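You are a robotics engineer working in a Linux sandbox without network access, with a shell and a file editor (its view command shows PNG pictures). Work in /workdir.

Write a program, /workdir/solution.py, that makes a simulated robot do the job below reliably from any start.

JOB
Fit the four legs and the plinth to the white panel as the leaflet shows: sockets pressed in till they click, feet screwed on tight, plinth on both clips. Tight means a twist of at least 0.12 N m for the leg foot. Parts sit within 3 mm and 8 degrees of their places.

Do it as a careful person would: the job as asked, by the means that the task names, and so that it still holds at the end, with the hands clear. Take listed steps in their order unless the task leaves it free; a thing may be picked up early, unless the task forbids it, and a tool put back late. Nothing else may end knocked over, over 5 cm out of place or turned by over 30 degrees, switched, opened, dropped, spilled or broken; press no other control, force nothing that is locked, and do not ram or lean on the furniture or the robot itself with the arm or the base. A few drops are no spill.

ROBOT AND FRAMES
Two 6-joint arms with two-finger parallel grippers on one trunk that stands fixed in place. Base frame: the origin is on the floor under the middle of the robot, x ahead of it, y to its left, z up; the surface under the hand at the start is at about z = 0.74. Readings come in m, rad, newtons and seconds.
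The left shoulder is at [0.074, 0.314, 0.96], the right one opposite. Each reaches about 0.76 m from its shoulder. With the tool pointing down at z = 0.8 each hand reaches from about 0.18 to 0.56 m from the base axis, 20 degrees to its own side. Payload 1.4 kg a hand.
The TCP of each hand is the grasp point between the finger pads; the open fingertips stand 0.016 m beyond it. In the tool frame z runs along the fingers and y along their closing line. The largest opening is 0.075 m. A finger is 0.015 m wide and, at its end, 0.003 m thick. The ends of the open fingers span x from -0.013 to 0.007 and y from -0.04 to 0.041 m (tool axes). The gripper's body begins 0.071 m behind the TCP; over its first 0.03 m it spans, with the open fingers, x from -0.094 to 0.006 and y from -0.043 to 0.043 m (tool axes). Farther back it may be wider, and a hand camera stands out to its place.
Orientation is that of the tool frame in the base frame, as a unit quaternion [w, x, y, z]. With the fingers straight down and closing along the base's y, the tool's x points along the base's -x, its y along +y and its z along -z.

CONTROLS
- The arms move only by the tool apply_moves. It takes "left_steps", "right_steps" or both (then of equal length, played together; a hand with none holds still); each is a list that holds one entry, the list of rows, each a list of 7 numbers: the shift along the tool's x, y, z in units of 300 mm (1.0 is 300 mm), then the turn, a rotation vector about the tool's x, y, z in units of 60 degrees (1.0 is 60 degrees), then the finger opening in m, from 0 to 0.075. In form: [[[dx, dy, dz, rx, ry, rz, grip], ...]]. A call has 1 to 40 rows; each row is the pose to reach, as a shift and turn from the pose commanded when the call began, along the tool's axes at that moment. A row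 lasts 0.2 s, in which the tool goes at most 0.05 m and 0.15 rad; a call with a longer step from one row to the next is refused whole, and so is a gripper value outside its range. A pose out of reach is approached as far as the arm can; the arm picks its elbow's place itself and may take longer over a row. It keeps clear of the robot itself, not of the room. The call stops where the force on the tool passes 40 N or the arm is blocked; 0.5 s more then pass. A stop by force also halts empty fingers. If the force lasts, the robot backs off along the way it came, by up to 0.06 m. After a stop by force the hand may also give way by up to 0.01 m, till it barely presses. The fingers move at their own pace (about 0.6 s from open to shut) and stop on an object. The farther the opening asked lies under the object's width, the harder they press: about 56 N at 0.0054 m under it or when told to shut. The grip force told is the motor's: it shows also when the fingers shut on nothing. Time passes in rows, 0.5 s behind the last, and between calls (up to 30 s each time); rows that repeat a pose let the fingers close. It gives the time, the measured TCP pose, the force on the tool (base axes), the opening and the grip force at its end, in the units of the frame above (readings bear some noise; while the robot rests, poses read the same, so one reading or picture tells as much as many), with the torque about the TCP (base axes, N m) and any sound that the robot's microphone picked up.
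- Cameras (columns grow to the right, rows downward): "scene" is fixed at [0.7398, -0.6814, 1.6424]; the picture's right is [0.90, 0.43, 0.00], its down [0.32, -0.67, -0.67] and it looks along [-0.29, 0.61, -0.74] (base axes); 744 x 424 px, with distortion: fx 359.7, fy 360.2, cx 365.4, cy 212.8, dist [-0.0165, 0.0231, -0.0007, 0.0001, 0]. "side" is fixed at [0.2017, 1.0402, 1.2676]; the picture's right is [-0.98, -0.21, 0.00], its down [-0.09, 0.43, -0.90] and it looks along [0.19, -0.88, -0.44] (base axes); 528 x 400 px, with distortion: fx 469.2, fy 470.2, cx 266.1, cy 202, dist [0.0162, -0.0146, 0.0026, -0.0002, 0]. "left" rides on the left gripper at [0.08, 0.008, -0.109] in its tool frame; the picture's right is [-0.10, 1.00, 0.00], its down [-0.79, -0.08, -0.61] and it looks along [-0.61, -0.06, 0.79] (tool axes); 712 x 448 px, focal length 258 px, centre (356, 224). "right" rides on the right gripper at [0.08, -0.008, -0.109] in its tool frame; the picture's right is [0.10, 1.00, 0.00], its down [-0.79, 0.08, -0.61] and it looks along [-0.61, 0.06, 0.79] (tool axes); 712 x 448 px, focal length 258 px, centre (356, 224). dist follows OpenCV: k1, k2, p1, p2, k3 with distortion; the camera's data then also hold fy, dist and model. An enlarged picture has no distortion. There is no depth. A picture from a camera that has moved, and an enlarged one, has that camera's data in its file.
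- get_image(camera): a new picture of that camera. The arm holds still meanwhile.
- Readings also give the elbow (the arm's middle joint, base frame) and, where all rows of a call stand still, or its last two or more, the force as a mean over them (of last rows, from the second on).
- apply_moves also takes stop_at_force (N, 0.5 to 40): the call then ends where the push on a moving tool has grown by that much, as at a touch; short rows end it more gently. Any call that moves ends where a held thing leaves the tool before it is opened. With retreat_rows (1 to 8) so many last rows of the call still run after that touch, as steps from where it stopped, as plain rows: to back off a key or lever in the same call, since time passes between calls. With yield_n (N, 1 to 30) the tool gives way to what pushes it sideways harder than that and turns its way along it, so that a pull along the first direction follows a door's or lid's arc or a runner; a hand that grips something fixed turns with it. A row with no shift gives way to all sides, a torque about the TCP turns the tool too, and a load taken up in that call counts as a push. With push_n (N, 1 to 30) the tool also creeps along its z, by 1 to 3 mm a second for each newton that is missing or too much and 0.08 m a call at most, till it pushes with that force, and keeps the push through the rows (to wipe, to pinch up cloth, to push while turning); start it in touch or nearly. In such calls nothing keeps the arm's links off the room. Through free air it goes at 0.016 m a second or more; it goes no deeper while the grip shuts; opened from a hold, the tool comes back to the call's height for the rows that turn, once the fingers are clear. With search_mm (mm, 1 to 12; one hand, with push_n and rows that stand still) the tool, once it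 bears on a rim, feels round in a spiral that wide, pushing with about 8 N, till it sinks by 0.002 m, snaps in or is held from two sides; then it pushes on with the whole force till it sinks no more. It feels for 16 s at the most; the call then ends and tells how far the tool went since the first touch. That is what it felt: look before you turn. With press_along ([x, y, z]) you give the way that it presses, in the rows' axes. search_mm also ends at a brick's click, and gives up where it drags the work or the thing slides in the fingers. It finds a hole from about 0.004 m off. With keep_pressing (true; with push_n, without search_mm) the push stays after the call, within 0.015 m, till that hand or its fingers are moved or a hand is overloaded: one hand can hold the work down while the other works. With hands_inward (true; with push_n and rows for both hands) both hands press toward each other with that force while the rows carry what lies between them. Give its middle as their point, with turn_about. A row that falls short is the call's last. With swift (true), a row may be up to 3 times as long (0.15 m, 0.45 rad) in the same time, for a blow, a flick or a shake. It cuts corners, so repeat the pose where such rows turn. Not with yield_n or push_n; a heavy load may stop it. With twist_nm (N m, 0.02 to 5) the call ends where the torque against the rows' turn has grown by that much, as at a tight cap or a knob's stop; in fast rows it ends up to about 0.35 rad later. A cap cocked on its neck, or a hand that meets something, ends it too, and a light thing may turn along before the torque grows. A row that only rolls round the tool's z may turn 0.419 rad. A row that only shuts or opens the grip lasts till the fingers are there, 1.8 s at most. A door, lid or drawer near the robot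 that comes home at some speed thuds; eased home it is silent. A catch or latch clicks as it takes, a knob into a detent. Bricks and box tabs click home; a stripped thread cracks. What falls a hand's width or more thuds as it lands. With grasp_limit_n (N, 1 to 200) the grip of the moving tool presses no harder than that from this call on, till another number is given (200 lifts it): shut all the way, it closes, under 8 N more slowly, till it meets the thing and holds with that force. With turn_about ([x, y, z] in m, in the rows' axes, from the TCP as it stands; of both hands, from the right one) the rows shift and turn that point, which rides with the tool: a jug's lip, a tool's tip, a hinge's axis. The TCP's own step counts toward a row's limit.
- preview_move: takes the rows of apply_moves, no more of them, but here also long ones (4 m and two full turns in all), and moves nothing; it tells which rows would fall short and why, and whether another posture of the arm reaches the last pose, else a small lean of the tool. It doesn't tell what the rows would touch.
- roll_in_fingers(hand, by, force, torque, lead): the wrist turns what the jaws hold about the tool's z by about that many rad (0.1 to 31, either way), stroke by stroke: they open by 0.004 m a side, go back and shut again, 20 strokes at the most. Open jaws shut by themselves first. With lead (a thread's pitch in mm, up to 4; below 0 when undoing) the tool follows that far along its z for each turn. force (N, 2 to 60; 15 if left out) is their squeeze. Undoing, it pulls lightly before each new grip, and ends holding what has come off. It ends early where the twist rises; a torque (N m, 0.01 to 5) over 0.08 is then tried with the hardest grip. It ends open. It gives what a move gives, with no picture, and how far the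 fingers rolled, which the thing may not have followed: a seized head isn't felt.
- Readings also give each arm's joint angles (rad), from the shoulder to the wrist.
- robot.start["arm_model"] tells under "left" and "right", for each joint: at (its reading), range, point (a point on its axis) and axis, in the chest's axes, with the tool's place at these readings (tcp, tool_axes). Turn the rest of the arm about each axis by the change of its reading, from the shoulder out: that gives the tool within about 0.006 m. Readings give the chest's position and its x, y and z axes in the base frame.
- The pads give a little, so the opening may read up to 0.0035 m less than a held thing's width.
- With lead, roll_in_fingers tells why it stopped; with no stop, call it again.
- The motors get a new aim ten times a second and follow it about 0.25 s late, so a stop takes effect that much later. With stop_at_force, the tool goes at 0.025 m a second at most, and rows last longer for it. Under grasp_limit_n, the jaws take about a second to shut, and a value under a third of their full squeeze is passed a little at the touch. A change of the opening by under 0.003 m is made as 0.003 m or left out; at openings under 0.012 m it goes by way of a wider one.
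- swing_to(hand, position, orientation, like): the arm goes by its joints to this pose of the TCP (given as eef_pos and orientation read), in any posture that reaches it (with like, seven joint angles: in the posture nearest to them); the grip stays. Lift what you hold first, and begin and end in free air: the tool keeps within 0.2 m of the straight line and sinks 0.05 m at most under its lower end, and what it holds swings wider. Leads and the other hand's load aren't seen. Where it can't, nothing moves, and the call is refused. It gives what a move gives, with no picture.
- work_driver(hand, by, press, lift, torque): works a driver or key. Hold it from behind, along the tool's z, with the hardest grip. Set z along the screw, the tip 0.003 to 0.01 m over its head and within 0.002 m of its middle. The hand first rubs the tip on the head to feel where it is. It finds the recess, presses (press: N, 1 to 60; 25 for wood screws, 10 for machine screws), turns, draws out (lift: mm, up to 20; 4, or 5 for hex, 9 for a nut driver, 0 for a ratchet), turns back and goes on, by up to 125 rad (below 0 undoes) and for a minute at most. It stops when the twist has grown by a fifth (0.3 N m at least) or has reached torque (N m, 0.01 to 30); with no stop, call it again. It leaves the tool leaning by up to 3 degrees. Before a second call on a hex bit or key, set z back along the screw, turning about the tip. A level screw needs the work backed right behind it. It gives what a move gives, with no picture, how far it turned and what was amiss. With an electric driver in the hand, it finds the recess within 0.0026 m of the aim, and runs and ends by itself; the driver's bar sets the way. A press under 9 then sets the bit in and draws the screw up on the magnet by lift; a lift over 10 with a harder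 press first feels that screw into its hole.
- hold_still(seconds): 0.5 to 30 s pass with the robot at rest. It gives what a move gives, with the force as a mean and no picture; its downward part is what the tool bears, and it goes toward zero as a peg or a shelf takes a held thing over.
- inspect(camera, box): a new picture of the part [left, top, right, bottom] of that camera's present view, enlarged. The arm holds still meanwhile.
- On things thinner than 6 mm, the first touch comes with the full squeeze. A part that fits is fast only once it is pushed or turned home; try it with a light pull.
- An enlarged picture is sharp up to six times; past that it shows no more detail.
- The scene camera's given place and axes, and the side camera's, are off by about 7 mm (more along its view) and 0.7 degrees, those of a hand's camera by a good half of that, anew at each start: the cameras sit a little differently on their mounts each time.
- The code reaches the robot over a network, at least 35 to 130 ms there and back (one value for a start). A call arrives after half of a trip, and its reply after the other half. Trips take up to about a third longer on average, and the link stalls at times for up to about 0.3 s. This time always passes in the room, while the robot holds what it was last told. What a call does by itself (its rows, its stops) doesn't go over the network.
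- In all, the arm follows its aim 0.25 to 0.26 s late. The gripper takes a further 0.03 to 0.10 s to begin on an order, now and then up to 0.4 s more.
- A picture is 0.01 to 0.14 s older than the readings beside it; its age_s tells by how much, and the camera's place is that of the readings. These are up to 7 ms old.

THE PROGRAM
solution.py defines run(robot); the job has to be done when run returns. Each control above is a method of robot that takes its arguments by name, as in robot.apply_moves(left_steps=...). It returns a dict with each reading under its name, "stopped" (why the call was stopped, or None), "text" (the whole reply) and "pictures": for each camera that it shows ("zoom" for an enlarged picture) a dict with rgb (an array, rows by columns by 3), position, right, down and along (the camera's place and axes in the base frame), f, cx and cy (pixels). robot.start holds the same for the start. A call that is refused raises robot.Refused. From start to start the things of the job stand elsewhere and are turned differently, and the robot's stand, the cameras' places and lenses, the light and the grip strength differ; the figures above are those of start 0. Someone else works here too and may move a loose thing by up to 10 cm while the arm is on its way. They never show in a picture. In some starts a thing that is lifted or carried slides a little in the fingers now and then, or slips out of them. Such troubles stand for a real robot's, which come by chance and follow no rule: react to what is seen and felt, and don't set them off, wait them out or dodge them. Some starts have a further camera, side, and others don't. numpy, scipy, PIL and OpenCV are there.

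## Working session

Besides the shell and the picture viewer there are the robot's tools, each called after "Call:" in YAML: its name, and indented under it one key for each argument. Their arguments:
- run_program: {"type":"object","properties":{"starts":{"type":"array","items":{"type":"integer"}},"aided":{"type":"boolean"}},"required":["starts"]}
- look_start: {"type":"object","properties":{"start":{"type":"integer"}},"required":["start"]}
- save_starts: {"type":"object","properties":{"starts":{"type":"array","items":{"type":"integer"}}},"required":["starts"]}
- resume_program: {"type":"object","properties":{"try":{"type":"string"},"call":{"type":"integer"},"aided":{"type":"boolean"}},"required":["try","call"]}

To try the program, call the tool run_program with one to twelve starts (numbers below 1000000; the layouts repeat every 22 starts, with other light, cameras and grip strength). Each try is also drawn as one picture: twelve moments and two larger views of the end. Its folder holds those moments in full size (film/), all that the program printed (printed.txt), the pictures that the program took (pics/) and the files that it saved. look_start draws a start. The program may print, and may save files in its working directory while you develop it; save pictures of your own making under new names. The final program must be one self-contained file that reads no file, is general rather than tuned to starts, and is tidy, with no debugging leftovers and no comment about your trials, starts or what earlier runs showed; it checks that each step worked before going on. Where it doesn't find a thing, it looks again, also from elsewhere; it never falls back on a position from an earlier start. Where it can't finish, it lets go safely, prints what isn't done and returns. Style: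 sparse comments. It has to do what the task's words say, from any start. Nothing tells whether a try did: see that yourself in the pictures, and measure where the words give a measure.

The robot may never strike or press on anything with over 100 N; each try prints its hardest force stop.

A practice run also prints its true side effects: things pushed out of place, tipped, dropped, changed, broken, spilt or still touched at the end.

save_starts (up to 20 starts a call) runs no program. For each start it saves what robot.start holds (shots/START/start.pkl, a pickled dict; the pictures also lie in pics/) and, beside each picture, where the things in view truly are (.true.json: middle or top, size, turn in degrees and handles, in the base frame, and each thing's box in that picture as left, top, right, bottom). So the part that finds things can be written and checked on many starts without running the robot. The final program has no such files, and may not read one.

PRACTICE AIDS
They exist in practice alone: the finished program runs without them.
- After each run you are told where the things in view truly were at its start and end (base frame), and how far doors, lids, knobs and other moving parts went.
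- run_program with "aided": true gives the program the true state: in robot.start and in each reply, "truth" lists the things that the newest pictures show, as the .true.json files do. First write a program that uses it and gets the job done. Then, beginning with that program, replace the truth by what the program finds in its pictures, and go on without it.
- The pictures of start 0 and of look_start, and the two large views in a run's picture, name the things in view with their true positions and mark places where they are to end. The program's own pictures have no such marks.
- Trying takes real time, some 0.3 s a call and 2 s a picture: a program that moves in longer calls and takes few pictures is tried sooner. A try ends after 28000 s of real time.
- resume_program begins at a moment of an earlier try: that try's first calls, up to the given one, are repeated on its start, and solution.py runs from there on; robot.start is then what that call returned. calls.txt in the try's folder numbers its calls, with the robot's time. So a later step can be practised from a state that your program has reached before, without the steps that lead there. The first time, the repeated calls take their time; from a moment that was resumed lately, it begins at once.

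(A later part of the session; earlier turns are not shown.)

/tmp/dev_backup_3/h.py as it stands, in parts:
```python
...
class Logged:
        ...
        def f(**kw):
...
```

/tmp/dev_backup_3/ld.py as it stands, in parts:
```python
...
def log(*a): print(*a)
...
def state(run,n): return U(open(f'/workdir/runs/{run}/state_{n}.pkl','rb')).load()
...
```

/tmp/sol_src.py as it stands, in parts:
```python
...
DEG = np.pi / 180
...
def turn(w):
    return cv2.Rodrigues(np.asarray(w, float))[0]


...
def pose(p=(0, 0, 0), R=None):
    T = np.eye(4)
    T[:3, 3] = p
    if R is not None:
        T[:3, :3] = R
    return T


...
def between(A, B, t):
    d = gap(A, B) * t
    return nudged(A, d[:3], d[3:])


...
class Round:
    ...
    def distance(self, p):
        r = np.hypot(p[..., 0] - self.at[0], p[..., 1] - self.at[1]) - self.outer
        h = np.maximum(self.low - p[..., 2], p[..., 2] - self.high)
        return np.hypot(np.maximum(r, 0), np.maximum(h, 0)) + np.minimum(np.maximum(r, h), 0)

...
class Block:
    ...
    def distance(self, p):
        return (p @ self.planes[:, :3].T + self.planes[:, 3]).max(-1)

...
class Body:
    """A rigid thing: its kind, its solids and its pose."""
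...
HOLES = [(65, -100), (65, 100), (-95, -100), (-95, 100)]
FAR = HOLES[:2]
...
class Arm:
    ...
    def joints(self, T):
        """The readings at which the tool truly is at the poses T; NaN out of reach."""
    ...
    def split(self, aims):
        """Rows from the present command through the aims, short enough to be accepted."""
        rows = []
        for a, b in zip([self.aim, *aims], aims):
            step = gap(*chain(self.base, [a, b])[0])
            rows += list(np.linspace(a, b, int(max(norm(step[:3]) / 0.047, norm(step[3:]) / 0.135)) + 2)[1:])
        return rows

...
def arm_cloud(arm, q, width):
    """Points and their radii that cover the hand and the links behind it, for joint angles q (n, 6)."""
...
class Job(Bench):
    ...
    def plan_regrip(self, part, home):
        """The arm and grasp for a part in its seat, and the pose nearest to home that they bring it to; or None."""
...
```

```bash
cd /workdir; cat dev/p4_arm.py; cat dev/h.py
```

```text
# ---------------------------------------------------------------- one arm

# For each joint: the lead that beats its friction, its play (rad), and the flex that the readings miss (rad per N m).
FRICTION = np.array([3, 13, 13, 8, 8, 7]) * 1e-3
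PLAY = np.array([2.4, 1.2, 0.6, 0.3, 0.8, 0.7]) * 1e-3
FLEX = np.array([0, 1, 1.5, 6.5, 22, 0]) * 1e-3
# Spread of the other reading errors: joint zeros, shift of the tool, tilt of the shoulder, camera shift and turn.
READING_ERRORS = np.array([20, 20, 20, 60, 50, 50, 30, 30, 10, 6, 8, 4, 4, 4, 10, 10, 10]) * 1e-3
SHOULDER_TILT = -0.02
WIDEST, FULL_GRIP = 0.075, 200


def camera_pose(picture):
    axes = np.array([picture["right"], picture["down"], picture["along"]]).T
    return pose(picture["position"], Rotation.from_matrix(axes).as_matrix())


class Arm:
    """Moves one arm in true room coordinates and takes pictures with its camera."""

    def __init__(self, robot, side):
        self.robot, self.side, self.sign = robot, side, 1 if side == "left" else -1
        self.base = np.array([0.06, 0.3 * self.sign, 0.96])
        self.errors, self.sightings = np.zeros(len(READING_ERRORS)), []
        self.q, self.way, self.aim, self.urge = None, np.zeros(6), None, np.zeros(6)
        self.lag = {1: FRICTION.copy(), -1: -FRICTION}
        self.held, self.hold, self.grip, self.limit = None, pose(), WIDEST, FULL_GRIP
        self.span, self.way_out, self.load, self.borne = 0.0, (), 0.0, np.zeros(6)
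        self.note(robot.start)
        self.lens = robot.get_image(camera=side)["pictures"][side]
        camera, tool = camera_pose(self.lens), chain(self.base, self.q)[0]
        self.mount = pose([0.08, 0.008 * self.sign, -0.1095], (inv(tool) @ camera)[:3, :3])
        self.skew = (tool @ self.mount)[:3, 3] - camera[:3, 3]

    def note(self, reply):
        self.reply, self.width = reply, reply[self.side + "_gripper_width"]
        self.force, self.twist = np.array(reply[self.side + "_contact_force"]), reply[self.side + "_torque"][2]
        R = Rotation.from_quat(np.roll(reply[self.side + "_orientation"], -1)).as_matrix()
        q = np.delete(reply[self.side + "_joint angles"], 2) - np.array([0, 0, 1, 1, 1, 0]) * np.pi / 2
        self.arrive(q * [-self.sign, 1, 1, 1, self.sign, self.sign], pose(reply[self.side + "_eef_pos"], R), 0.4, 0.8)

    def arrive(self, q, T, q_spread, turn_spread):
        """Takes note of the joint angles that best agree with q and the tool pose T (spreads in mrad)."""
        tool, places, axes = chain(self.base, q)
        weights = q_spread / np.repeat([0.1, turn_spread], 3)
        J = weights[:, None] * jacobian(tool, places, axes)
        q = q + np.linalg.solve(J.T @ J + np.eye(6), J.T @ (weights * gap(tool, T)))
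        if self.q is not None:
            self.way = np.clip(self.way + (q - self.q) / PLAY, -1, 1)
        self.q = q

    # The true hand differs from the readings; a few pictures of the panel tell how.

    def shoulder(self, errors):
        return pose(self.base, turn([errors[9], errors[10] + SHOULDER_TILT, 0]))

    def misread(self, q, errors):
        """What the readings q miss: by zeros and flex, and by the shift of the tool, which grows as the elbow straightens."""
        frames = chain(0 * Z, q)
        J = jacobian(*frames)
        shift = np.broadcast_to(np.r_[errors[6:9], 0, 0, 0], q.shape)[..., None]
        shift = J.swapaxes(-1, -2) @ np.linalg.solve(J @ J.swapaxes(-1, -2) + 1e-4 * np.eye(6), shift)
        return errors[:6] + FLEX * own_weight(*frames), shift[..., 0]

    def frames(self, q, errors=None):
        """The true tool poses, joint places and joint axes."""
        errors = self.errors if errors is None else errors
        (T, places, axes), shoulder = chain(0 * Z, q + sum(self.misread(q, errors))), self.shoulder(errors)
        return shoulder @ T, apply(shoulder, places), axes @ shoulder[:3, :3].T

    def truly(self, q, errors=None):
        return self.frames(q, errors)[0]

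    def joints(self, T):
        """The readings at which the tool truly is at the poses T; NaN out of reach."""
        every = joints_for(0 * Z, inv(self.shoulder(self.errors)) @ T).reshape(-1, 6)
        near = slack(every) > -0.4
        q = goal = every[near]
        for _ in range(3):
            plain, shift = self.misread(q, self.errors)
            wanted, k = (goal - plain)[:, 2] - STRAIGHT, shift[:, 2] * (q[:, 2] - STRAIGHT)
            bend = (wanted + np.sqrt(np.maximum(wanted ** 2 - 4 * k, 0))) / 2
            q = goal - plain - shift + np.outer(shift[:, 2] - k / np.maximum(bend, 0.05), FOLDING)
        every[near], every[~near] = np.where((wanted ** 2 > 4 * k)[:, None], q, np.nan), np.nan
        return every.reshape(T.shape[:-2] + (6,))

    def bend(self, q):
        """How far the elbow is from the end of the arm's true reach."""
        bend, shift = q[..., 2] - STRAIGHT, self.errors[6] * np.cos(q[..., 0]) + self.errors[7] * np.sin(q[..., 0])
        return bend - abs(shift) / 0.129 / np.maximum(bend, 0.05)

    def true_mount(self, errors=None):
        errors = self.errors if errors is None else errors
        return nudged(self.mount, errors[11:14], errors[14:17])

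    @property
    def links(self):
        """The joint angles with the play of the gears and the flex under the load."""
        return self.q - PLAY * self.way - FLEX * self.borne / (FLEX + 1 / STIFFNESS)

    @property
    def T(self):
        return self.truly(self.links)

    def calibrate(self, panel, movable):
        """Fits the reading errors to the sightings of the panel, and its place too if it is movable."""
        q, seen, root = (np.array(v) for v in zip(*self.sightings))
        # Straight ahead of the shoulder and near the table, the tool's place is read about right.
        ahead = pose(self.base + [0.24, 0, -0.16], DOWN)
        q = np.vstack([q, joints_for(self.base, ahead)])

        def placed(x):
            return nudged(panel.T, x[-3:] * [1, 1, 0], Z * x[-1]) if movable else panel.T

        def misses(x):
            errors = x[:-3] * READING_ERRORS
            T, P = self.truly(q, errors), placed(x)
            found = T[:-1] @ self.true_mount(errors) @ seen
            miss = np.c_[found[:, :3, 3] - P[:3, 3], turn_of(found[:, :3, :3] @ P[:3, :3].T)]
            miss = (root @ miss[..., None]).ravel()
            return np.r_[miss / (1 + miss ** 2 / 9) ** 0.25, x, (T[-1] - ahead)[:3, 3] / (2 * MM)]

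        x = least_squares(misses, np.r_[self.errors / READING_ERRORS, 0, 0, 0], method="lm").x
        self.errors, panel.T = x[:-3] * READING_ERRORS, placed(x)

    # Pictures.

    def own_bodies(self, T):
        return [Body("hand", T, fingers(self.width, 1.5)), Body("hand", T, HOUSING)]

    def look(self, points=None):
        """A picture from the hand, enlarged round the points if some are given."""
        if points is None:
            picture = self.robot.get_image(camera=self.side)["pictures"][self.side]
        else:
            whole = View(self.lens, self.T @ self.true_mount())
            pixels = whole.project(points)[0]
            low, high = np.clip([pixels.min(0), pixels.max(0)], 0, whole.size)
            half = whole.size * np.clip(((high - low) / whole.size).max(), 1 / 6, 1) / 2
            middle = np.clip((low + high) / 2, half, whole.size - half)
            frame = [int(round(v)) for v in (*(middle - half), *(middle + half))]
            picture = self.robot.inspect(camera=self.side, box=frame)["pictures"]["zoom"]
        self.arrive(self.q, nudged(camera_pose(picture), self.skew) @ inv(self.mount), 2, 0.2)
        view = View(picture, self.T @ self.true_mount(), self.own_bodies(self.T))
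        view.q, view.width = self.links, self.width
        return view

    # Motion.

    def call(self, name, **arguments):
        try:
            self.note(getattr(self.robot, name)(**arguments))
        except self.robot.Refused as refusal:
            raise Refusal(f"{name} was refused: {refusal}") from None
        if self.held and any(line.startswith("heard") and "snap" in line for line in self.reply["text"].splitlines()):
            self.held.clicked = True
        stopped = self.reply["stopped"] or ("fell short" if " short" in self.reply["text"] else "")
        if stopped:
            self.aim = None
        if "left the tool" in stopped:
            self.held, self.load, self.borne = None, 0.0, np.zeros(6)
            raise Slipped("a part slipped out of the fingers")
        return stopped

    def take_aim(self):
        """Commands an absolute pose, so that the rows that follow start from a known one."""
        aim = self.q + self.borne if self.aim is None else self.aim
        T = chain(self.base, aim)[0]
        with contextlib.suppress(Refusal):
            self.call("swing_to", hand=self.side, position=T[:3, 3].tolist(), like=self.reply[self.side + "_joint angles"],
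                      orientation=np.roll(Rotation.from_matrix(T[:3, :3]).as_quat(), 1).tolist())
        self.aim = aim

    def command(self, aims, grip=None, **options):
        """Sends one row for each set of joint angles; tells why the arm stopped early, if it did."""
        if self.aim is None:
            self.take_aim()
        self.grip = self.grip if grip is None else grip
        aims = np.array(aims)
        for step in np.diff([self.aim, *aims], axis=0):
            self.urge = np.where(abs(step) > 0.0005, np.sign(step), self.urge)
        while len(aims):
            steps = inv(chain(self.base, self.aim)[0]) @ chain(self.base, aims[:40])[0]
            turns = turn_of(steps)
            n = max(1, int(np.cumprod(norm(turns) < 1.5).sum()))
            rows = np.c_[steps[:n, :3, 3] / 0.3, turns[:n] / (60 * DEG), np.full(n, self.grip)]
            stopped = self.call("apply_moves", **{self.side + "_steps": [rows.tolist()]}, **options)
            if stopped:
                return stopped
            self.aim, aims = aims[n - 1], aims[n:]
        return ""

    def paced(self, path, speed):
        """Rows along a path of joint angles that start and end gently."""
        path = np.array(path)
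        dense = np.vstack([np.linspace(a, b, 12, endpoint=False) for a, b in zip(path, path[1:])] + [path[-1:]])
        T = chain(self.base, dense)[0]
        shifts = norm(np.diff(T[:, :3, 3], axis=0))
        turns = norm(turn_of(T[1:, :3, :3] @ T[:-1, :3, :3].transpose(0, 2, 1)))
        length = np.r_[0, np.cumsum(np.maximum(shifts / 0.042, turns / 0.125) / speed + 1e-9)]
        n = int(np.ceil(length[-1] + 0.8)) if length[-1] > 0.5 else 1
        strides = np.r_[0.6, np.ones(n - 2), 0.6] if n > 1 else np.ones(1)
        at = np.cumsum(strides) / strides.sum() * length[-1]
        return np.array([np.interp(at, length, joint) for joint in dense.T]).T

    def friction(self, way):
        """How far the command leads joints that move this way."""
        return np.where(way > 0, self.lag[1], self.lag[-1]) + 0.1 * abs(self.borne) * way

    def follow(self, path, speed=1.0, grip=None, push=None):
        """Leads the joints along a path, with the command far enough ahead to beat their friction.

        With push, the tip pushes with that force on the way, and eases off at the end.
        """
        if self.aim is None:
            self.take_aim()
        start, stuck, way = self.q, self.links, self.way
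        aims, lead = [self.aim], self.aim - stuck - PLAY * way - self.borne
        for q in self.paced([stuck, *path], speed * 0.9):
            moves = abs(q - stuck) > 0.002
            way, stuck = np.where(moves, np.sign(q - stuck), way), np.where(moves, q, stuck)
            lead = np.where(moves, self.friction(way), lead)
            aim = stuck + PLAY * way + lead
            aims.append(aim + self.strain(q, 0 * Z if push is None else push))
        self.borne = self.strain(stuck, 0 * Z)
        if push is not None:
            aims.append(aim + self.borne)
        self.send(aims[1:], grip)
        if not self.load and not (self.held and self.held.fitted):
            for sign, lag in self.lag.items():
                lag += ((way == sign) & (sign * (self.q - start) > 0.05)) * 0.2 * np.clip(
                    self.aim - self.q - lag, -0.008, 0.008)

    def split(self, aims):
        """Rows from the present command through the aims, short enough to be accepted."""
        rows = []
        for a, b in zip([self.aim, *aims], aims):
            step = gap(*chain(self.base, [a, b])[0])
            rows += list(np.linspace(a, b, int(max(norm(step[:3]) / 0.047, norm(step[3:]) / 0.135)) + 2)[1:])
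        return rows

    def send(self, aims, grip=None):
        if stopped := self.command(self.split(aims), grip):
            raise Trouble(f"the {self.side} arm was stopped: {stopped}")

    def line(self, T, start=None):
        """Joint angles along the straight way to T."""
        start = self.T if start is None else start
        n = int(norm(gap(start, T) * np.repeat([1, 0.2], 3)) / 0.02) + 1
        return self.joints(np.array([between(start, T, (i + 1) / n) for i in range(n)]))

    def glide(self, T, speed=0.5, push=None):
        path = self.line(T)
        if slack(path).min() < -0.06:
            raise Trouble("a pose is out of reach")
        self.follow(path, speed, push=push)

    def inch(self, step):
        """Moves the joints by small steps; for those that turn back, the command first crosses most of the friction."""
        if self.aim is None:
            self.take_aim()
        way = np.sign(step) * (abs(step) > 0.0012)
        across = np.where(way == self.urge, 0.05, 0.7) * (self.friction(way) - self.friction(-way))
        self.send(np.linspace(self.aim, self.aim + step * abs(way) + across + PLAY * (way - self.way) * abs(way), 3)[1:])

    def correct(self, T, within, tries=3):
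        """Takes out what friction has left of the way to T, till the miss along each of its axes is within bounds."""
        for _ in range(tries):
            miss, step = gap(self.T, T), self.joints(T) - self.links
            log("  correct", (miss * 1e3).round(1), (step * 1e3).round(1))
            if (abs(miss[:3] @ T[:3, :3]) < within).all() and norm(miss[3:]) < 8 * np.max(within) or not abs(step).max() < 0.15:
                break
            self.inch(step)

    def work_fingers(self, grip, limit=FULL_GRIP):
        if self.aim is None:
            self.take_aim()
        options, self.limit = {} if limit == self.limit else {"grasp_limit_n": limit}, limit
        self.command([self.aim] * 2, grip, **options)

    # Fine work with the end of the held part.

    @property
    def tip(self):
        return (self.T @ self.hold)[:3, 3]

    def rates(self, q=None):
        """How the tip shifts and turns with each joint."""
        T, places, axes = self.frames(self.q if q is None else q)
        return jacobian(T @ self.hold, places, axes)

    def strain(self, q, force):
        """How far the command must lead each joint to carry the load and push with the force."""
        J = self.rates(q)[:3]
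        return force @ J / STIFFNESS + self.load * J[2] * (FLEX + 1 / STIFFNESS)

    def weigh(self):
        """Corrects the load by how far the joints hang behind their command."""
        rate = self.rates()[2] / STIFFNESS
        behind = self.aim - self.q - self.friction(self.urge)
        self.load = np.clip(rate @ behind / (rate @ rate), 2, 10)
        self.borne = self.strain(self.q, 0 * Z)
        log("weigh %.2f" % self.load, ((behind - rate * self.load) * 1e3).round(1), self.urge)

    def unload(self):
        """Hands the load over to what the part stands on."""
        borne, self.load, self.borne = self.borne, 0.0, np.zeros(6)
        self.send(np.linspace(self.aim, self.aim - borne, 5)[1:])

    def trim(self, T, axes=()):
        """Turns the joints whose steps are the finest, till the shoulder alone would lower the tip onto T.

        The held part is also set straight about the given axes of T.
        """
        rows = block_diag(np.eye(3), 0.1 * T[:3, list(axes)].T)
        free = [1, 3, 4, 0, 5][:len(rows)]
        for _ in range(7):
            J, miss, step = rows @ self.rates(), rows @ gap(self.T @ self.hold, T), np.zeros(6)
            left = miss - J[:, 1] * miss[2] / J[2, 1]
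            log("trim", left * 1e3, miss[2] * 1e3)
            if norm(left) < (0.5 + 0.15 * len(axes)) * MM:
                break
            step[free] = np.linalg.solve(J[:, free], miss)
            self.inch(np.clip(step, -0.05, 0.05) * (np.arange(6) != 1))

    def lower(self, level, pushes=0):
        """Brings the tip to the level by the shoulder alone; each of the pushes adds about a newton if it stays short."""
        shoulder = np.eye(6)[1] / self.rates()[2, 1]
        self.follow([self.links + shoulder * (level - self.tip[2])], 0.2)
        for _ in range(pushes):
            if self.tip[2] > level + 0.003:
                self.inch(-0.003 * shoulder)

    def rise(self, by):
        """Lifts the tip straight up as far as the arm reaches well, and the rest of the way from the shoulder."""
        level, path = self.tip[2] + by, self.line(nudged(self.T, by * Z))
        good = np.cumprod((slack(path) > -0.06) & (self.bend(path) > 0.15)) > 0
        if good.any():
            self.follow(path[good], 0.2)
        if not good.all():
            self.lower(level)

    def bear(self, T, force, rows=3):
        """Commands the held part to T, and so much farther that its tip pushes with the force; tells of a stop."""
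        if self.aim is None:
            self.take_aim()
        goal = self.joints(T @ inv(self.hold))
        lead = self.strain(self.q, force)
        step = goal - self.links + lead - self.strain(self.q, 0 * Z)
        aim = goal + PLAY * self.way + lead + (abs(step) > 0.002) * self.friction(np.sign(step)) * [1, 1, 1, 0.5, 0.5, 0.5]
        if slack(aim) < -0.15:
            raise Trouble("the arm can't press there")
        self.borne = self.strain(self.q, 0 * Z)
        return self.command(self.split(np.linspace(self.aim, aim, rows + 1)[1:]))

    def ease(self):
        """Stops pushing."""
        if self.aim is not None:
            self.command(self.split(np.linspace(self.aim, self.links + PLAY * self.way + self.borne, 4)[1:]))
import pickle,time,sys,traceback
np.set_printoptions(precision=4,suppress=True,linewidth=190)
LOG=open('log.txt','w')
def log(*a): print(*a,file=LOG,flush=True)
KNOWN=('stops so far','clock','left_','right_','chest','left joints','right joints')
class Logged:
    def __init__(s,r): s.r=r;s.start=r.start;s.Refused=r.Refused;s.n=0;s.truth=r.start.get('truth')
    def __getattr__(s,name):
        def f(**kw):
            s.n+=1
            try: rep=getattr(s.r,name)(**kw)
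            except s.r.Refused as e: log('  #%d'%s.n,name,'REFUSED',e);raise
            if 'truth' in rep: s.truth=rep['truth']
            if 'clock' in rep:
                extra=[l for l in rep['text'].split('\n') if l and not l.startswith(KNOWN) and not l.startswith('truth')]
                opt={k:v for k,v in kw.items() if not k.endswith('_steps') and k not in('position','orientation')}
                if extra or opt: log('  #%d'%s.n,'t%.0f'%rep['clock'],name,opt or '',' | '.join(extra))
            return rep
        return f
class _P(pickle.Pickler):
    def persistent_id(s,o):
        if isinstance(o,Logged): return ('robot',)
        if isinstance(o,type) and globals().get(o.__name__) is o and o.__name__ in ('Arm','Bench','Job','Body','Round','Block','View','Part','Grasp'): return ('class',o.__name__)
        if o is UNSEEN: return ('class','UNSEEN')
class _U(pickle.Unpickler):
    def persistent_load(s,i): return s.robot if i[0]=='robot' else globals()[i[1]]
def checkpoint(B,robot,tag='',extra=None):
    with open('state_%d.pkl'%robot.n,'wb') as f: _P(f).dump((B,extra))
    log('== checkpoint',robot.n,tag)
def restore(robot,run,n):
    with open('/workdir/runs/%s/state_%d.pkl'%(run,n),'rb') as f:
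        u=_U(f);u.robot=robot;robot.n=n;return u.load()
def packed(v): return dict(rgb=v.rgb,f=v.f,cx=v.centre[0]+PIXEL_ORIGIN,cy=v.centre[1]+PIXEL_ORIGIN,T=v.T,hidden=[(b.T) for b in v.hidden],width=v.width)
_n=[0]
def show(view,bodies,others=(),tag='',extra=None):
    im=np.clip(255*(view.rgb[:,:,::-1]/255.)**(1/1.4),0,255).astype('uint8').copy()
    for b in bodies:
        for u in expected_edges(b,view,[o for o in list(bodies)+list(others) if o is not b],2*MM,False,0.8*(b.kind=='clip'))[1]: cv2.circle(im,tuple(np.round(u*16).astype(int)),10,(0,255,0),-1,cv2.LINE_AA,4)
    _n[0]+=1;cv2.imwrite('v%03d_%s.jpg'%(_n[0],tag),im)
    LOG.write('  [v%03d]\n'%_n[0]);v=copy.copy(view);v.rgb=cv2.imencode('.png',view.rgb)[1]
    with open('v%03d_%s.pkl'%(_n[0],tag),'wb') as f: _P(f).dump((v,[(b.kind,b.T,None if b.solids is SHAPES.get(b.kind) else b.solids) for b in bodies],[(b.kind,b.T,None if b.solids is SHAPES.get(b.kind) else b.solids) for b in others],extra))
def run2(robot): work(Job(robot))
def run(robot):
  try: run2(Logged(robot))
  except Exception: print(traceback.format_exc()[-300:]);log(traceback.format_exc())
def upgrade(B):
    if len(B.arms[0].errors)!=17:
        P=Body('panel',B.table.copy())
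        for a in B.arms:
            a.sightings=[(q-PLAY*w,s,r) for q,w,s,r in a.sightings];a.errors=np.zeros(17);a.urge=a.way.copy();a.calibrate(P,a is B.arms[0])
        change=P.T@inv(B.table)
        for b in {id(b):b for b in B.things+[B.panel]}.values(): b.T=change@b.T
        B.table=P.T
    for k,v in dict(table=B.panel.T.copy(),surveys=1,done=set(),tried=[],failed=[]).items(): B.__dict__.setdefault(k,v)
    for a in B.arms:
        for k,v in dict(hold=pose(),limit=200,span=0.,way_out=(),load=0.,borne=np.zeros(6),twist=0.).items(): a.__dict__.setdefault(k,v)
    for b in B.things:
        b.__dict__.setdefault('found',1.);b.__dict__.setdefault('clicked',False)
        if b.kind in SHAPES: b.solids=SHAPES[b.kind]
    return B
def truths(robot,at=None,tag='',names=None):
    if robot.truth is None: return
    robot.get_image(camera='scene')
    log('   T',tag,' | '.join('%s %s y%.0f t%.0f'%(t['name'],t['centre'],t['yaw'],t['tilt']) for t in robot.truth if (names and t['name'] in names) or at is not None and np.hypot(t['centre'][0]-at[0],t['centre'][1]-at[1])<0.03))
def load_view(path):
    with open(path,'rb') as f: v,b,o,extra=_U(f).load()
    v.rgb=cv2.imdecode(v.rgb,1);return v,[Body(*x) for x in b],[Body(*x) for x in o],extra
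def snapshot(job):
    r=job.arms[0].robot;_n[0]+=1;ims=[]
    for cam in ('scene','left','right'):
        ims.append(cv2.resize(np.asarray(r.get_image(camera=cam)['pictures'][cam]['rgb'])[:,:,::-1],(712,424)))
    cv2.imwrite('v%03d_fault.jpg'%_n[0],np.hstack(ims));checkpoint(job,r,'fault')
```

```bash
cd /workdir; cat dev/e19.py; for s in 51 53 55; do echo == $s; grep -n -B14 -A3 "heard: pop" runs/068_start$s/log.txt | cut -c1-190 | head -24; done; sed -n 395,404p runs/068_start55/calls.txt | cut -c1-250; ls runs/068_start55/state*
```

```text
_align=Job.align_clip;_n19=[0]
def align_clip(self,hole):
    _n19[0]+=1
    if _n19[0]<=2:
        clip=self.legs[hole]['clip'];sign=1 if (self.arms[0].reply['clock']*10)%2<1 else -1
        for _ in range(_n19[0]):
            log('TURN AWAY',sign)
            arm,clip.T=self.regrip(clip,self.home('clip',hole)@pose(R=turn(Z*(gap(self.home('clip',hole),clip.T)[5]+sign*70*DEG))))
            arm.glide(nudged(clip.T,0.002*Z)@inv(arm.hold),0.2);arm.ease();self.let_go(arm)
    _align(self,hole)
Job.align_clip=align_clip
== 51
333-  press [-3.1  4.  -5.1] [-1.   1.6  3. ]
334-relook clip 0.74 92 [  0.1   0.4  -2.3  -4.6  -0.4 -27.8]
335-  [v054]
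336-TURN AWAY 1
337-regrip right 70 of 70 1.16
338-  #400 t588 swing_to {'hand': 'left', 'like': [0.661, 0.688, 0.0, 1.314, 0.6, 1.491, -0.124]} 
339-  #403 t594 swing_to {'hand': 'right', 'like': [-0.747, -0.454, 0.0, 1.827, 1.115, 1.571, 0.0]} 
340-relook clip 0.66 66 [-0.4 -2.5  1.2 -4.1 -0.   1.3]
341-  [v055]
342-  correct [ 2.6  2.4  2.6  5.6 -3.9  0.7] [ -0.8   1.8 -13.5   4.5   1.9   0.8]
343-  correct [-2.8 -2.3 -2.8 -2.6  5.7  1. ] [-0.5 -2.6 15.5 -7.1  2.3  0.7]
344-grasp miss [ 2.8  2.3  2.8  2.6 -5.7 -1. ] open 0.075
345-  #408 t605 apply_moves {'grasp_limit_n': 10} 
346-  width 0.0403 0.042
347:  #409 t613 apply_moves  heard: pop
348-  #412 t620 apply_moves {'grasp_limit_n': 200} 
349-  #415 t624 swing_to {'hand': 'right', 'like': [0.422, 0.34, 0.0, 1.909, 0.159, 1.227, -0.346]} 
350-  anchor 0.10 79 [ 1.5 -0.5  0.  -1.9  0.9  7.5]
== 53
369-  slid [ 1.4 -0.8  2.9] [2.1 0.4 2.6]
370-  press [-0.4 -0.5 -2.9] [-2.5 -0.4  1.2]
371-relook clip 0.56 54 [ 0.  -1.5 -0.9 -0.5 -0.1  0.8]
372-  [v063]
373-TURN AWAY -1
374-regrip right -70 of -70 1.18
375-  #441 t632 swing_to {'hand': 'right', 'like': [0.222, 0.599, 0.0, 1.346, 0.848, 1.569, -0.091]} 
376-relook clip 0.58 48 [ 0.4  0.2 -0.2  1.   0.4 -0.1]
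377-  [v064]
378-  correct [-0.7  0.5  0.1 -0.5  0.6 -0.9] [ 2.1 -1.7  1.7  0.7 -2.3 -2. ]
379-  correct [-1.8  0.6 -1.3  2.4  3.4  1.3] [ 1.  -0.4  6.  -2.8  2.5 -1.8]
380-grasp miss [ 1.8 -0.6  1.3 -2.4 -3.4 -1.3] open 0.074
381-  #446 t641 apply_moves {'grasp_limit_n': 10} 
382-  width 0.0403 0.042
383:  #447 t649 apply_moves  heard: pop
384-  #450 t655 apply_moves {'grasp_limit_n': 200} 
385-  #453 t659 swing_to {'hand': 'right', 'like': [0.445, 0.71, 0.0, 1.278, 0.991, 2.281, 1.274]} 
386-  anchor 0.29 203 [ -0.9   7.   -0.3   0.1  -0.8 -12.2]
== 55
334-  press [-2.7  2.  -4.6] [-4.3  4.2  2.3]
335-relook clip 0.77 77 [ 0.7  2.2 -1.2 -1.5 -0.4 -3.5]
336-  [v055]
337-TURN AWAY 1
338-regrip right 70 of 70 1.22
339-  #391 t558 swing_to {'hand': 'left', 'like': [0.705, 0.653, 0.0, 1.407, 0.321, 1.738, 0.113]} 
340-  #393 t564 swing_to {'hand': 'right', 'like': [-0.75, -0.459, 0.0, 1.824, 1.127, 1.569, 0.002]} 
341-relook clip 0.62 64 [ 1.2  0.1  0.2 -1.9 -0.4 -0.1]
342-  [v056]
343-  correct [ 1.5  1.2  0.8  7.7 -1.7 -1. ] [-1.6  1.4 -5.5 -0.9  4.7 -2.2]
344-  correct [ 1.3  0.2 -0.6  1.6 -5.  -4.8] [-0.2  3.6 -2.  -4.5 -3.7 -3.9]
345-grasp miss [-1.3 -0.2  0.6 -1.6  5.   4.8] open 0.075
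346-  #398 t575 apply_moves {'grasp_limit_n': 10} 
347-  width 0.0403 0.042
348:  #399 t584 apply_moves  heard: pop
349-  #402 t590 apply_moves {'grasp_limit_n': 200} 
350-  #405 t594 swing_to {'hand': 'right', 'like': [0.398, 0.482, 0.0, 1.716, 0.215, 1.208, -0.367]} 
351-  anchor 0.83 669 [-0.1  0.2 -1.1 -0.5 -3.7 23.3]
395 568.6 s inspect
396 570.1 s apply_moves
397 571.7 s apply_moves
398 575.1 s apply_moves
399 583.8 s apply_moves
400 587.6 s apply_moves
401 588.8 s apply_moves
402 590.0 s apply_moves
403 591.5 s apply_moves
404 592.9 s apply_moves
runs/068_start55/state_1006.pkl
runs/068_start55/state_1020.pkl
runs/068_start55/state_1159.pkl
runs/068_start55/state_117.pkl
runs/068_start55/state_1189.pkl
runs/068_start55/state_1325.pkl
runs/068_start55/state_1328.pkl
runs/068_start55/state_146.pkl
runs/068_start55/state_1460.pkl
runs/068_start55/state_1463.pkl
runs/068_start55/state_1595.pkl
runs/068_start55/state_1598.pkl
runs/068_start55/state_1730.pkl
runs/068_start55/state_1733.pkl
runs/068_start55/state_183.pkl
runs/068_start55/state_1865.pkl
runs/068_start55/state_1868.pkl
runs/068_start55/state_2000.pkl
runs/068_start55/state_2003.pkl
runs/068_start55/state_2135.pkl
runs/068_start55/state_2138.pkl
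runs/068_start55/state_218.pkl
runs/068_start55/state_245.pkl
runs/068_start55/state_270.pkl
runs/068_start55/state_297.pkl
runs/068_start55/state_327.pkl
runs/068_start55/state_352.pkl
runs/068_start55/state_449.pkl
runs/068_start55/state_589.pkl
runs/068_start55/state_711.pkl
runs/068_start55/state_846.pkl
runs/068_start55/state_865.pkl
```

```bash
cd /workdir; cat dev/p2_shapes.py; cat dev/ld.py
```

```text
# ---------------------------------------------------------------- shapes

BLACK, GREY, IVORY = np.array([80.0, 79, 84]), np.array([118.0, 118, 124]), np.array([235.0, 226, 196])
WHITE, BLUE, GREEN = np.array([240.0, 238, 232]), np.array([65.0, 95, 170]), np.array([175.0, 195, 165])
WOOD, HOLE = np.array([165.0, 140, 102]), np.array([85.0, 65, 45])


class Round:
    """A cylinder or sleeve on the z axis; sizes in mm."""

    def __init__(self, low, high, outer, colour, inner=0.0, at=(0, 0), shade=0.55):
        self.low, self.high, self.outer, self.inner = (v * MM for v in (low, high, outer, inner))
        self.colour, self.side, self.at = colour, colour * shade, np.r_[at, 0] * MM

    def lifted(self, by):
        solid = copy.copy(self)
        solid.low, solid.high = self.low + by, self.high + by
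        return solid

    def hit(self, o, d):
        """Distance along each ray from o, the surface's normal, and how much light gets there."""
        o = o - self.at
        a, b = (d[:, :2] ** 2).sum(1) + 1e-12, d[:, :2] @ o[:2]

        def span(r):
            root = b * b - a * (o[:2] @ o[:2] - r * r)
            root = np.sqrt(np.where(root > 0, root, np.nan))
            return (-b - root) / a, (-b + root) / a

        t0, t1 = (self.low - o[2]) / (d[:, 2] + 1e-12), (self.high - o[2]) / (d[:, 2] + 1e-12)
        near, far = span(self.outer)
        cap = np.minimum(t0, t1)
        t, out = np.maximum(near, cap), np.minimum(far, np.maximum(t0, t1))
        wall, bore = near > cap, np.zeros(len(d), bool)
        if self.inner:
            near, far = span(self.inner)
            bore = (near < t) & (far > t)
            t = np.where(bore, far, t)
        t = np.where((t < out) & (t > 0), t, np.inf)
        radial = unit((o + np.minimum(t, 9)[:, None] * d) * [1, 1, 0]) * np.where(bore, -1, 1)[:, None]
        return t, np.where((wall | bore)[:, None], radial, -np.sign(d[:, 2:]) * Z), np.where(bore, 0.7, 1.0)

    def edges(self, eye, step):
        points, tangents = [], []
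        heights = (self.high, self.low) if self.high - self.low > MM else (self.high,)
        for r in filter(None, (self.outer, self.inner)):
            c = ring(int(np.clip(2 * np.pi * r / step, 14, 90)))
            points += [c * r + Z * z for z in heights]
            tangents += [np.cross(Z, c)] * len(heights)
        eye = (eye - self.at) * [1, 1, 0]
        if norm(eye) > self.outer and self.high - self.low > 2 * step:
            z = np.arange(self.low + step, self.high - step / 2, step)[:, None]
            for sign in (1, -1):
                points.append(turn(Z * sign * np.arccos(self.outer / norm(eye))) @ unit(eye) * self.outer + z * Z)
                tangents.append(Z + 0 * z)
        return np.vstack(points) + self.at, np.vstack(tangents)

    def distance(self, p):
        r = np.hypot(p[..., 0] - self.at[0], p[..., 1] - self.at[1]) - self.outer
        h = np.maximum(self.low - p[..., 2], p[..., 2] - self.high)
        return np.hypot(np.maximum(r, 0), np.maximum(h, 0)) + np.minimum(np.maximum(r, h), 0)

    @functools.cache
    def skin(self, step):
        heights = np.linspace(self.low, self.high, int((self.high - self.low) / step) + 2)
        return np.vstack([ring(14) * self.outer + Z * z for z in heights]) + self.at


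class Block:
    """The convex hull of some corners; sizes in mm."""

    def __init__(self, corners, colour, side=None):
        self.corners = np.array(corners, float) * MM
        self.colour, self.side = colour, colour * 0.6 if side is None else side
        self.planes = np.unique(ConvexHull(self.corners).equations.round(7) + 0.0, axis=0)
        on = abs(self.corners @ self.planes[:, :3].T + self.planes[:, 3]) < 1e-6
        self.lines = [(self.corners[i], self.corners[j]) for i, j in itertools.combinations(range(len(on)), 2)
                      if (on[i] & on[j]).sum() > 1]
        self.known = {}

    def hit(self, o, d):
        rate = d @ self.planes[:, :3].T + 1e-12
        t = -(self.planes[:, :3] @ o + self.planes[:, 3]) / rate
        entry = np.where(rate < 0, t, -np.inf)
        near, far = entry.max(1), np.where(rate > 0, t, np.inf).min(1)
        return np.where((near < far) & (near > 0), near, np.inf), self.planes[entry.argmax(1), :3], np.ones(len(d))

    def edges(self, eye, step):
        if step not in self.known:
            points, tangents = [np.zeros((0, 3))], [np.zeros((0, 3))]
            for a, b in self.lines:
                n = min(int(norm(b - a) / step + 0.5), 50)
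                points.append(a + (np.arange(n)[:, None] + 1) / (n + 1) * (b - a))
                tangents.append(np.tile(unit(b - a), (n, 1)))
            self.known[step] = np.vstack(points), np.vstack(tangents)
        return self.known[step]

    def distance(self, p):
        return (p @ self.planes[:, :3].T + self.planes[:, 3]).max(-1)

    def skin(self, step):
        return np.vstack([self.corners, self.edges(None, step)[0]])


def box(x, y, z, colour=BLACK, side=None):
    return Block(list(itertools.product(x, y, z)), colour, side)


class Body:
    """A rigid thing: its kind, its solids and its pose."""

    def __init__(self, kind, T, solids=None):
        self.kind, self.T, self.solids = kind, T, solids or SHAPES[kind]
        self.fitted, self.clicked, self.found = False, False, 1.0
        self.points = np.vstack([s.skin(10 * MM) for s in self.solids])
        self.centre = (self.points.min(0) + self.points.max(0)) / 2
        self.radius = norm(self.points - self.centre).max()

    @property
    def middle(self):
        return apply(self.T, self.centre)

    def distance(self, points):
        local = apply(inv(self.T), points)
        return np.min([s.distance(local) for s in self.solids], 0)


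HOLES = [(65, -100), (65, 100), (-95, -100), (-95, 100)]
FAR = HOLES[:2]
PEG, SOCKET_FLOOR, SOCKET_TOP, TUBE_TOP, CLIP_TOP, STEM, FOOT_TOP = 11, 15, 41, 126, 16, 24, 44
SLOT_HEIGHT, PLINTH_TOP = 40, 145

SHAPES = {
    "panel": [box((-135, 135), (-150, 150), (-18, 0), WHITE, WOOD * 0.9),
              box((123, 133), (-148, 148), (0, 0.02), BLUE)] + [Round(0, 0.02, 7.7, HOLE, at=at) for at in HOLES],
    "socket": [Round(0, PEG, 7, BLACK), Round(PEG, SOCKET_FLOOR, 27.9, BLACK),
               Round(SOCKET_FLOOR, SOCKET_TOP, 21.45, BLACK, 18.4)],
    "tube": [Round(0, 84, 16.9, BLACK * 0.58, shade=0.95), Round(84, 124, 16.9, BLACK * 0.58, 11.65, shade=0.95),
             Round(124, TUBE_TOP, 15.9, BLACK, 11.65)],
    "clip": [Round(0, CLIP_TOP, 21, IVORY, 18.5), box((20, 31.5), (-4, 4), (0, CLIP_TOP), IVORY),
             Block([(x, s * y, z) for x in (31.5, 34.5) for s in (1, -1)
                    for y, z in ((5, 0), (10, 5), (10, 11), (5, 16))], IVORY)],
    "foot": [Round(0.7, STEM, 10.1, BLACK), Round(STEM, 31.3, 15, BLACK), Round(31.3, 42.3, 25.9, GREY * 0.58, shade=0.95),
             Round(42.3, FOOT_TOP, 24.5, GREY)],
    "plinth": [box((0, 16), (-150, 150), (0, PLINTH_TOP), GREEN)] + [
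        box(x, (c + s * y0, c + s * y1), (SLOT_HEIGHT - h, SLOT_HEIGHT + h))
        for c in (100, -100) for s in (1, -1)
        for x, y0, y1, h in (((-7.8, -5.2), 5.6, 14.2, 17.7), ((-5.2, 0), 11.5, 14.2, 17.7),
                             ((-1.3, 0), 14.2, 25.8, 9.8))],
    "block": [box((-77, 77), (-77, 77), (0, 18), WOOD)],
    "high block": [box((-77, 77), (-77, 77), (0, 24), WOOD)],
    "rest": [box((-31, 47), (-62, 62), (-8, 28), WOOD)],
    "leaflet": [Block([(x, y, z) for y in (-215, 215) for x, z in ((0, 0), (164, 265), (200, 0))], WHITE, WHITE * 0.7)],
    "link": [Round(-40, 40, 42, BLACK)],
}


def fingers(width, grow=0.0):
    """The two fingers in the tool frame, each in a lower and an upper piece."""
    sections = ((16, -6, 3), (-25, -32, 11), (-48, -55, 20), (-58, -93, 25), (-71, -93, 25))
    return [Block([(x, s * y, z + (grow if z > 0 else 0)) for z, back, thick in piece
                   for x in (7 + grow, back - grow) for y in (width / 2 / MM - grow, width / 2 / MM + thick + grow)],
                  BLACK * 0.7) for s in (1, -1) for piece in (sections[:3], sections[2:])]


HOUSING = [box((-94, 7), (-46, 46), (-101, -68)), Round(-200, -101, 31, BLACK, at=(-44, 0))]
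CAMERA_ARM = [box((72, 104), (-20, 20), (-135, -103)), box((-15, 72), (-12, 12), (-124, -113))]

exec(open('/workdir/dev/tools.py').read())
def log(*a): print(*a)
def show(*a,**k): pass
class U(pickle.Unpickler):
    def persistent_load(s,i): return None if i[0]=='robot' else globals()[i[1]]
def state(run,n): return U(open(f'/workdir/runs/{run}/state_{n}.pkl','rb')).load()
def seen(path):
    v,b,o,extra=U(open('/workdir/runs/'+path,'rb')).load()
    v.rgb=cv2.imdecode(v.rgb,1);v.grain=View(dict(rgb=v.rgb,f=1,cx=0,cy=0),v.T).grain;return v,[Body(*x) for x in b],[Body(*x) for x in o],extra
def run_views(run,B,lo=0,hi=10**9):
    out=[]
    for f in sorted(glob.glob(f'/workdir/runs/{run}/pics/*.png'),key=lambda f:int(f.split('/')[-1].split('_')[0])):
        n=int(f.split('/')[-1].split('_')[0]);side=f[:-4].split('_')[-1]
        if side not in('left','right') or not lo<=n<=hi: continue
        j=json.load(open(f[:-4]+'.json'));j['rgb']=np.ascontiguousarray(cv2.imread(f)[:,:,::-1])
        arm=B.arms[side=='right'];T=nudged(camera_pose(j),arm.skew)@inv(arm.mount);arm.arrive(joints_for(arm.base,T),T,2,.2);arm.width=0.075
        v=View(j,arm.T@arm.true_mount(),arm.own_bodies(arm.T));v.n=n;v.width=0.075;out.append(v)
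    return out
def first_state(run):
    n=min(int(f.split('_')[-1][:-4]) for f in glob.glob(f'/workdir/runs/{run}/state_*.pkl'));return state(run,n)[0]
def convert(B):
    """old state -> new model"""
    if len(B.arms[0].errors)==17: return B
    P=Body('panel',B.table.copy())
    for a in B.arms:
        a.sightings=[(q-PLAY*w,s,r) for q,w,s,r in a.sightings];a.errors=np.zeros(17);a.urge=a.way.copy();a.calibrate(P,a is B.arms[0])
    change=P.T@inv(B.table)
    for b in {id(b):b for b in B.things+[B.panel]}.values(): b.T=change@b.T
    B.table=P.T;return B
```

```bash
cd /workdir/dev; cat tools.py | head -20; cat > t25.py <<'EOF'
exec(open('ld.py').read())
for run,n,sign in (('068_start55',352,1),('068_start53',None,-1),('068_start51',None,1),('068_start48',None,1),('068_start48',None,-1)):
    if n is None:
        L=open('/workdir/runs/%s/log.txt'%run).read().split('##### fit_clip')[0]
        n=int([l for l in L.split('\n') if l.startswith('== checkpoint')][-1].split()[2])
    B=state(run,n)[0];hole=FAR[0]
    clip=Body('clip',B.home('clip',hole));clip.fitted=True;B.things.append(clip);B.legs[hole]['clip']=clip
    B.things=[b for b in B.things if b.fitted or b.kind!='clip']
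    home=B.home('clip',hole)@pose(R=turn(Z*sign*70*DEG))
    arm,tool,width,goal=B.plan_regrip(clip,home)
    print(run,n,arm.side,'tilt',np.arccos(-tool[2,2])/DEG,'width',width)
    for t in np.linspace(0,1,8):
        T=between(clip.T,goal,t)@tool;q=arm.joints(T)
        pts,r=arm_cloud(arm,q[None],0.042)
        out=[]
        for h in HOLES:
            d=np.min([b.distance(pts[0])-r for k,b in B.legs[h].items() if b is not clip],0);out.append('%5.1f(%d)'%(d.min()*1e3,d.argmin()))
        print('%.2f'%t,(q/DEG).round(0),*out,len(r))
EOF
python3 t25.py
```

```text
import glob,json,pickle,sys,time
import numpy as np,cv2
src=''.join(open(f).read() for f in sorted(glob.glob('/workdir/dev/p[0-9]*.py')))
exec(compile(src,'sol','exec'))
open('/tmp/sol_src.py','w').write(src)
np.set_printoptions(precision=4,suppress=True,linewidth=170)
def load_view(png):
    j=json.load(open(png[:-4]+'.json'));j['rgb']=np.ascontiguousarray(cv2.imread(png)[:,:,::-1])
    return View(j,pose(j['position'],Rotation.from_matrix(np.array([j['right'],j['down'],j['along']]).T).as_matrix()))
def draw(view,bodies,others=(),scale=1,im=None,gain=1.0,col=(0,255,0)):
    if im is None: im=cv2.resize(np.clip(255*(view.rgb[:,:,::-1]/255.)**(1/gain),0,255).astype('uint8'),None,fx=scale,fy=scale,interpolation=cv2.INTER_CUBIC)
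    for b in bodies:
        _,px,*_=expected_edges(b,view,[o for o in list(bodies)+list(others) if o is not b],1.5*MM,False)
        for u in px: cv2.circle(im,tuple(np.round(((u+.5)*scale-.5)*16).astype(int)),10,col,-1,cv2.LINE_AA,4)
    return im
def grid(ims,cols,out='/tmp/a.png'):
    h=max(i.shape[0] for i in ims);w=max(i.shape[1] for i in ims)
    ims=[cv2.copyMakeBorder(i,0,h-i.shape[0],0,w-i.shape[1],0) for i in ims]
    while len(ims)%cols: ims.append(ims[0]*0)
    cv2.imwrite(out,np.vstack([np.hstack(ims[i:i+cols]) for i in range(0,len(ims),cols)]))
regrip right 70 of 70 1.22
068_start55 352 right tilt 42.0 width 0.042
0.00 [ 32.  37.  14. -95. -11. -17.]   2.9(12) 139.9(147)   5.3(327) 172.4(150) 425
0.14 [ 30.  36.  15. -97.  -3.  -8.]   3.6(12) 139.9(147)  31.3(345) 185.4(151) 425
0.29 [ 28.  36.  15. -97.   5.   1.]   3.7(110) 141.9(147)  50.8(150) 192.0(188) 425
0.43 [ 26.  37.  14. -95.  13.  11.]   2.9(111) 145.6(147)  57.5(150) 193.7(186) 425
0.57 [ 24.  38.  11. -91.  20.  20.]   2.2(111) 150.8(147)  68.8(150) 192.9(147) 425
0.71 [ 23.  40.   7. -85.  27.  30.]   1.5(112) 157.3(147)  81.8(207) 193.1(147) 425
0.86 [ 21.  43.   1. -76.  33.  42.]   0.9(112) 164.7(147)  91.2(190) 195.1(147) 425
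1.00 [ 20.  47.  -7. -65.  37.  54.]   0.4(113) 170.0(2)  96.1(188) 198.9(147) 425
regrip right -70 of -70 0.86
068_start53 397 right tilt 50.0 width 0.0555
0.00 [ -0.  54. -19. -36.  50.  94.]  -3.6(37) 168.2(2) 106.0(187) 213.3(3) 425
0.14 [ -0.  47.  -5. -54.  49.  78.]  -3.3(0) 165.5(3) 101.2(188) 211.6(147) 425
0.29 [  0.  41.   6. -71.  46.  63.]  -2.9(0) 162.9(3)  93.4(191) 207.1(147) 425
0.43 [  1.  37.  16. -85.  40.  50.]  -2.6(0) 160.6(3)  81.2(206) 203.7(147) 425
0.57 [  3.  34.  23. -97.  34.  38.]  -2.2(0) 158.9(3)  66.1(150) 201.6(147) 425
0.71 [   5.   32.   28. -105.   26.   28.]  -1.9(0) 157.7(3)  53.6(150) 199.1(187) 425
0.86 [   7.   31.   32. -111.   17.   19.]  -1.6(0) 153.3(147)  44.6(327) 194.4(189) 425
1.00 [  10.   30.   34. -114.    7.   10.]  -1.4(0) 149.9(147)  18.1(327) 183.7(185) 425
regrip right 70 of 70 1.13
068_start51 368 right tilt 42.0 width 0.042
0.00 [ 40.  36.  12. -79. -31. -50.]   1.6(82) 129.5(191)   5.6(325) 117.4(326) 425
0.14 [ 39.  34.  17. -88. -26. -38.]   1.1(82) 135.5(188) -11.5(347) 147.1(327) 425
0.29 [ 37.  32.  22. -94. -19. -28.]   0.7(82) 137.9(187) -11.4(353) 160.2(150) 425
0.43 [ 35.  31.  24. -99. -11. -18.]   0.5(82) 138.0(147)   3.0(322) 171.9(150) 425
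0.57 [  33.   30.   26. -101.   -3.   -9.]   0.4(82) 138.0(147)  29.0(340) 184.9(151) 425
0.71 [  30.   30.   26. -102.    5.    1.]   0.4(82) 139.9(147)  50.2(150) 191.8(188) 425
0.86 [  28.   31.   25. -100.   13.   10.]   0.6(82) 143.6(147)  56.3(150) 193.5(186) 425
1.00 [ 26.  32.  23. -96.  21.  19.]   0.9(78) 148.9(147)  67.3(150) 192.7(147) 425
regrip right 70 of 70 1.18
068_start48 466 right tilt 42.0 width 0.042
0.00 [  22.   22.   39. -108.   -5.   -6.]   3.3(0) 138.6(147)   3.9(322) 172.3(150) 425
0.14 [  19.   22.   39. -108.    4.    3.]   3.3(0) 138.6(147)  29.8(340) 185.3(151) 425
0.29 [  17.   22.   38. -106.   12.   13.]   3.3(0) 140.5(147)  49.5(150) 191.8(188) 425
0.43 [  15.   24.   36. -102.   20.   22.]   3.3(113) 144.2(147)  56.0(150) 193.4(186) 425
0.57 [ 13.  25.  32. -95.  27.  33.]   2.9(113) 149.4(147)  67.2(150) 192.5(147) 425
0.71 [ 11.  28.  27. -87.  33.  45.]   2.6(82) 155.9(147)  80.3(207) 192.7(147) 425
0.86 [ 10.  31.  21. -76.  37.  57.]   2.3(82) 163.3(147)  89.8(190) 194.8(147) 425
1.00 [  9.  35.  13. -64.  41.  70.]   2.0(82) 168.8(2)  94.8(188) 198.5(147) 425
regrip right -70 of -70 1.50
068_start48 466 right tilt 50.0 width 0.0555
0.00 [  6.  39.   8. -59.  50.  80.]  -0.5(36) 169.9(2) 104.4(187) 214.1(3) 425
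0.14 [  6.  34.  18. -75.  47.  65.]  -0.7(36) 167.3(3)  99.6(188) 212.8(3) 425
0.29 [  7.  30.  27. -90.  43.  51.]  -1.0(36) 164.6(3)  92.4(191) 208.7(147) 425
0.43 [   8.   27.   34. -102.   37.   38.]  -1.3(35) 162.4(3)  80.7(185) 205.3(147) 425
0.57 [  10.   25.   40. -112.   29.   27.]  -1.7(35) 160.6(3)  65.7(150) 203.0(147) 425
0.71 [  13.   23.   44. -118.   20.   17.]  -2.1(35) 158.8(147)  52.7(150) 200.8(187) 425
0.86 [  16.   22.   46. -122.   11.    8.]  -2.5(35) 154.3(147)  44.5(150) 196.2(189) 425
1.00 [  20.   22.   48. -124.    0.   -1.]  -2.9(35) 150.9(147)  20.7(327) 185.8(185) 425
```

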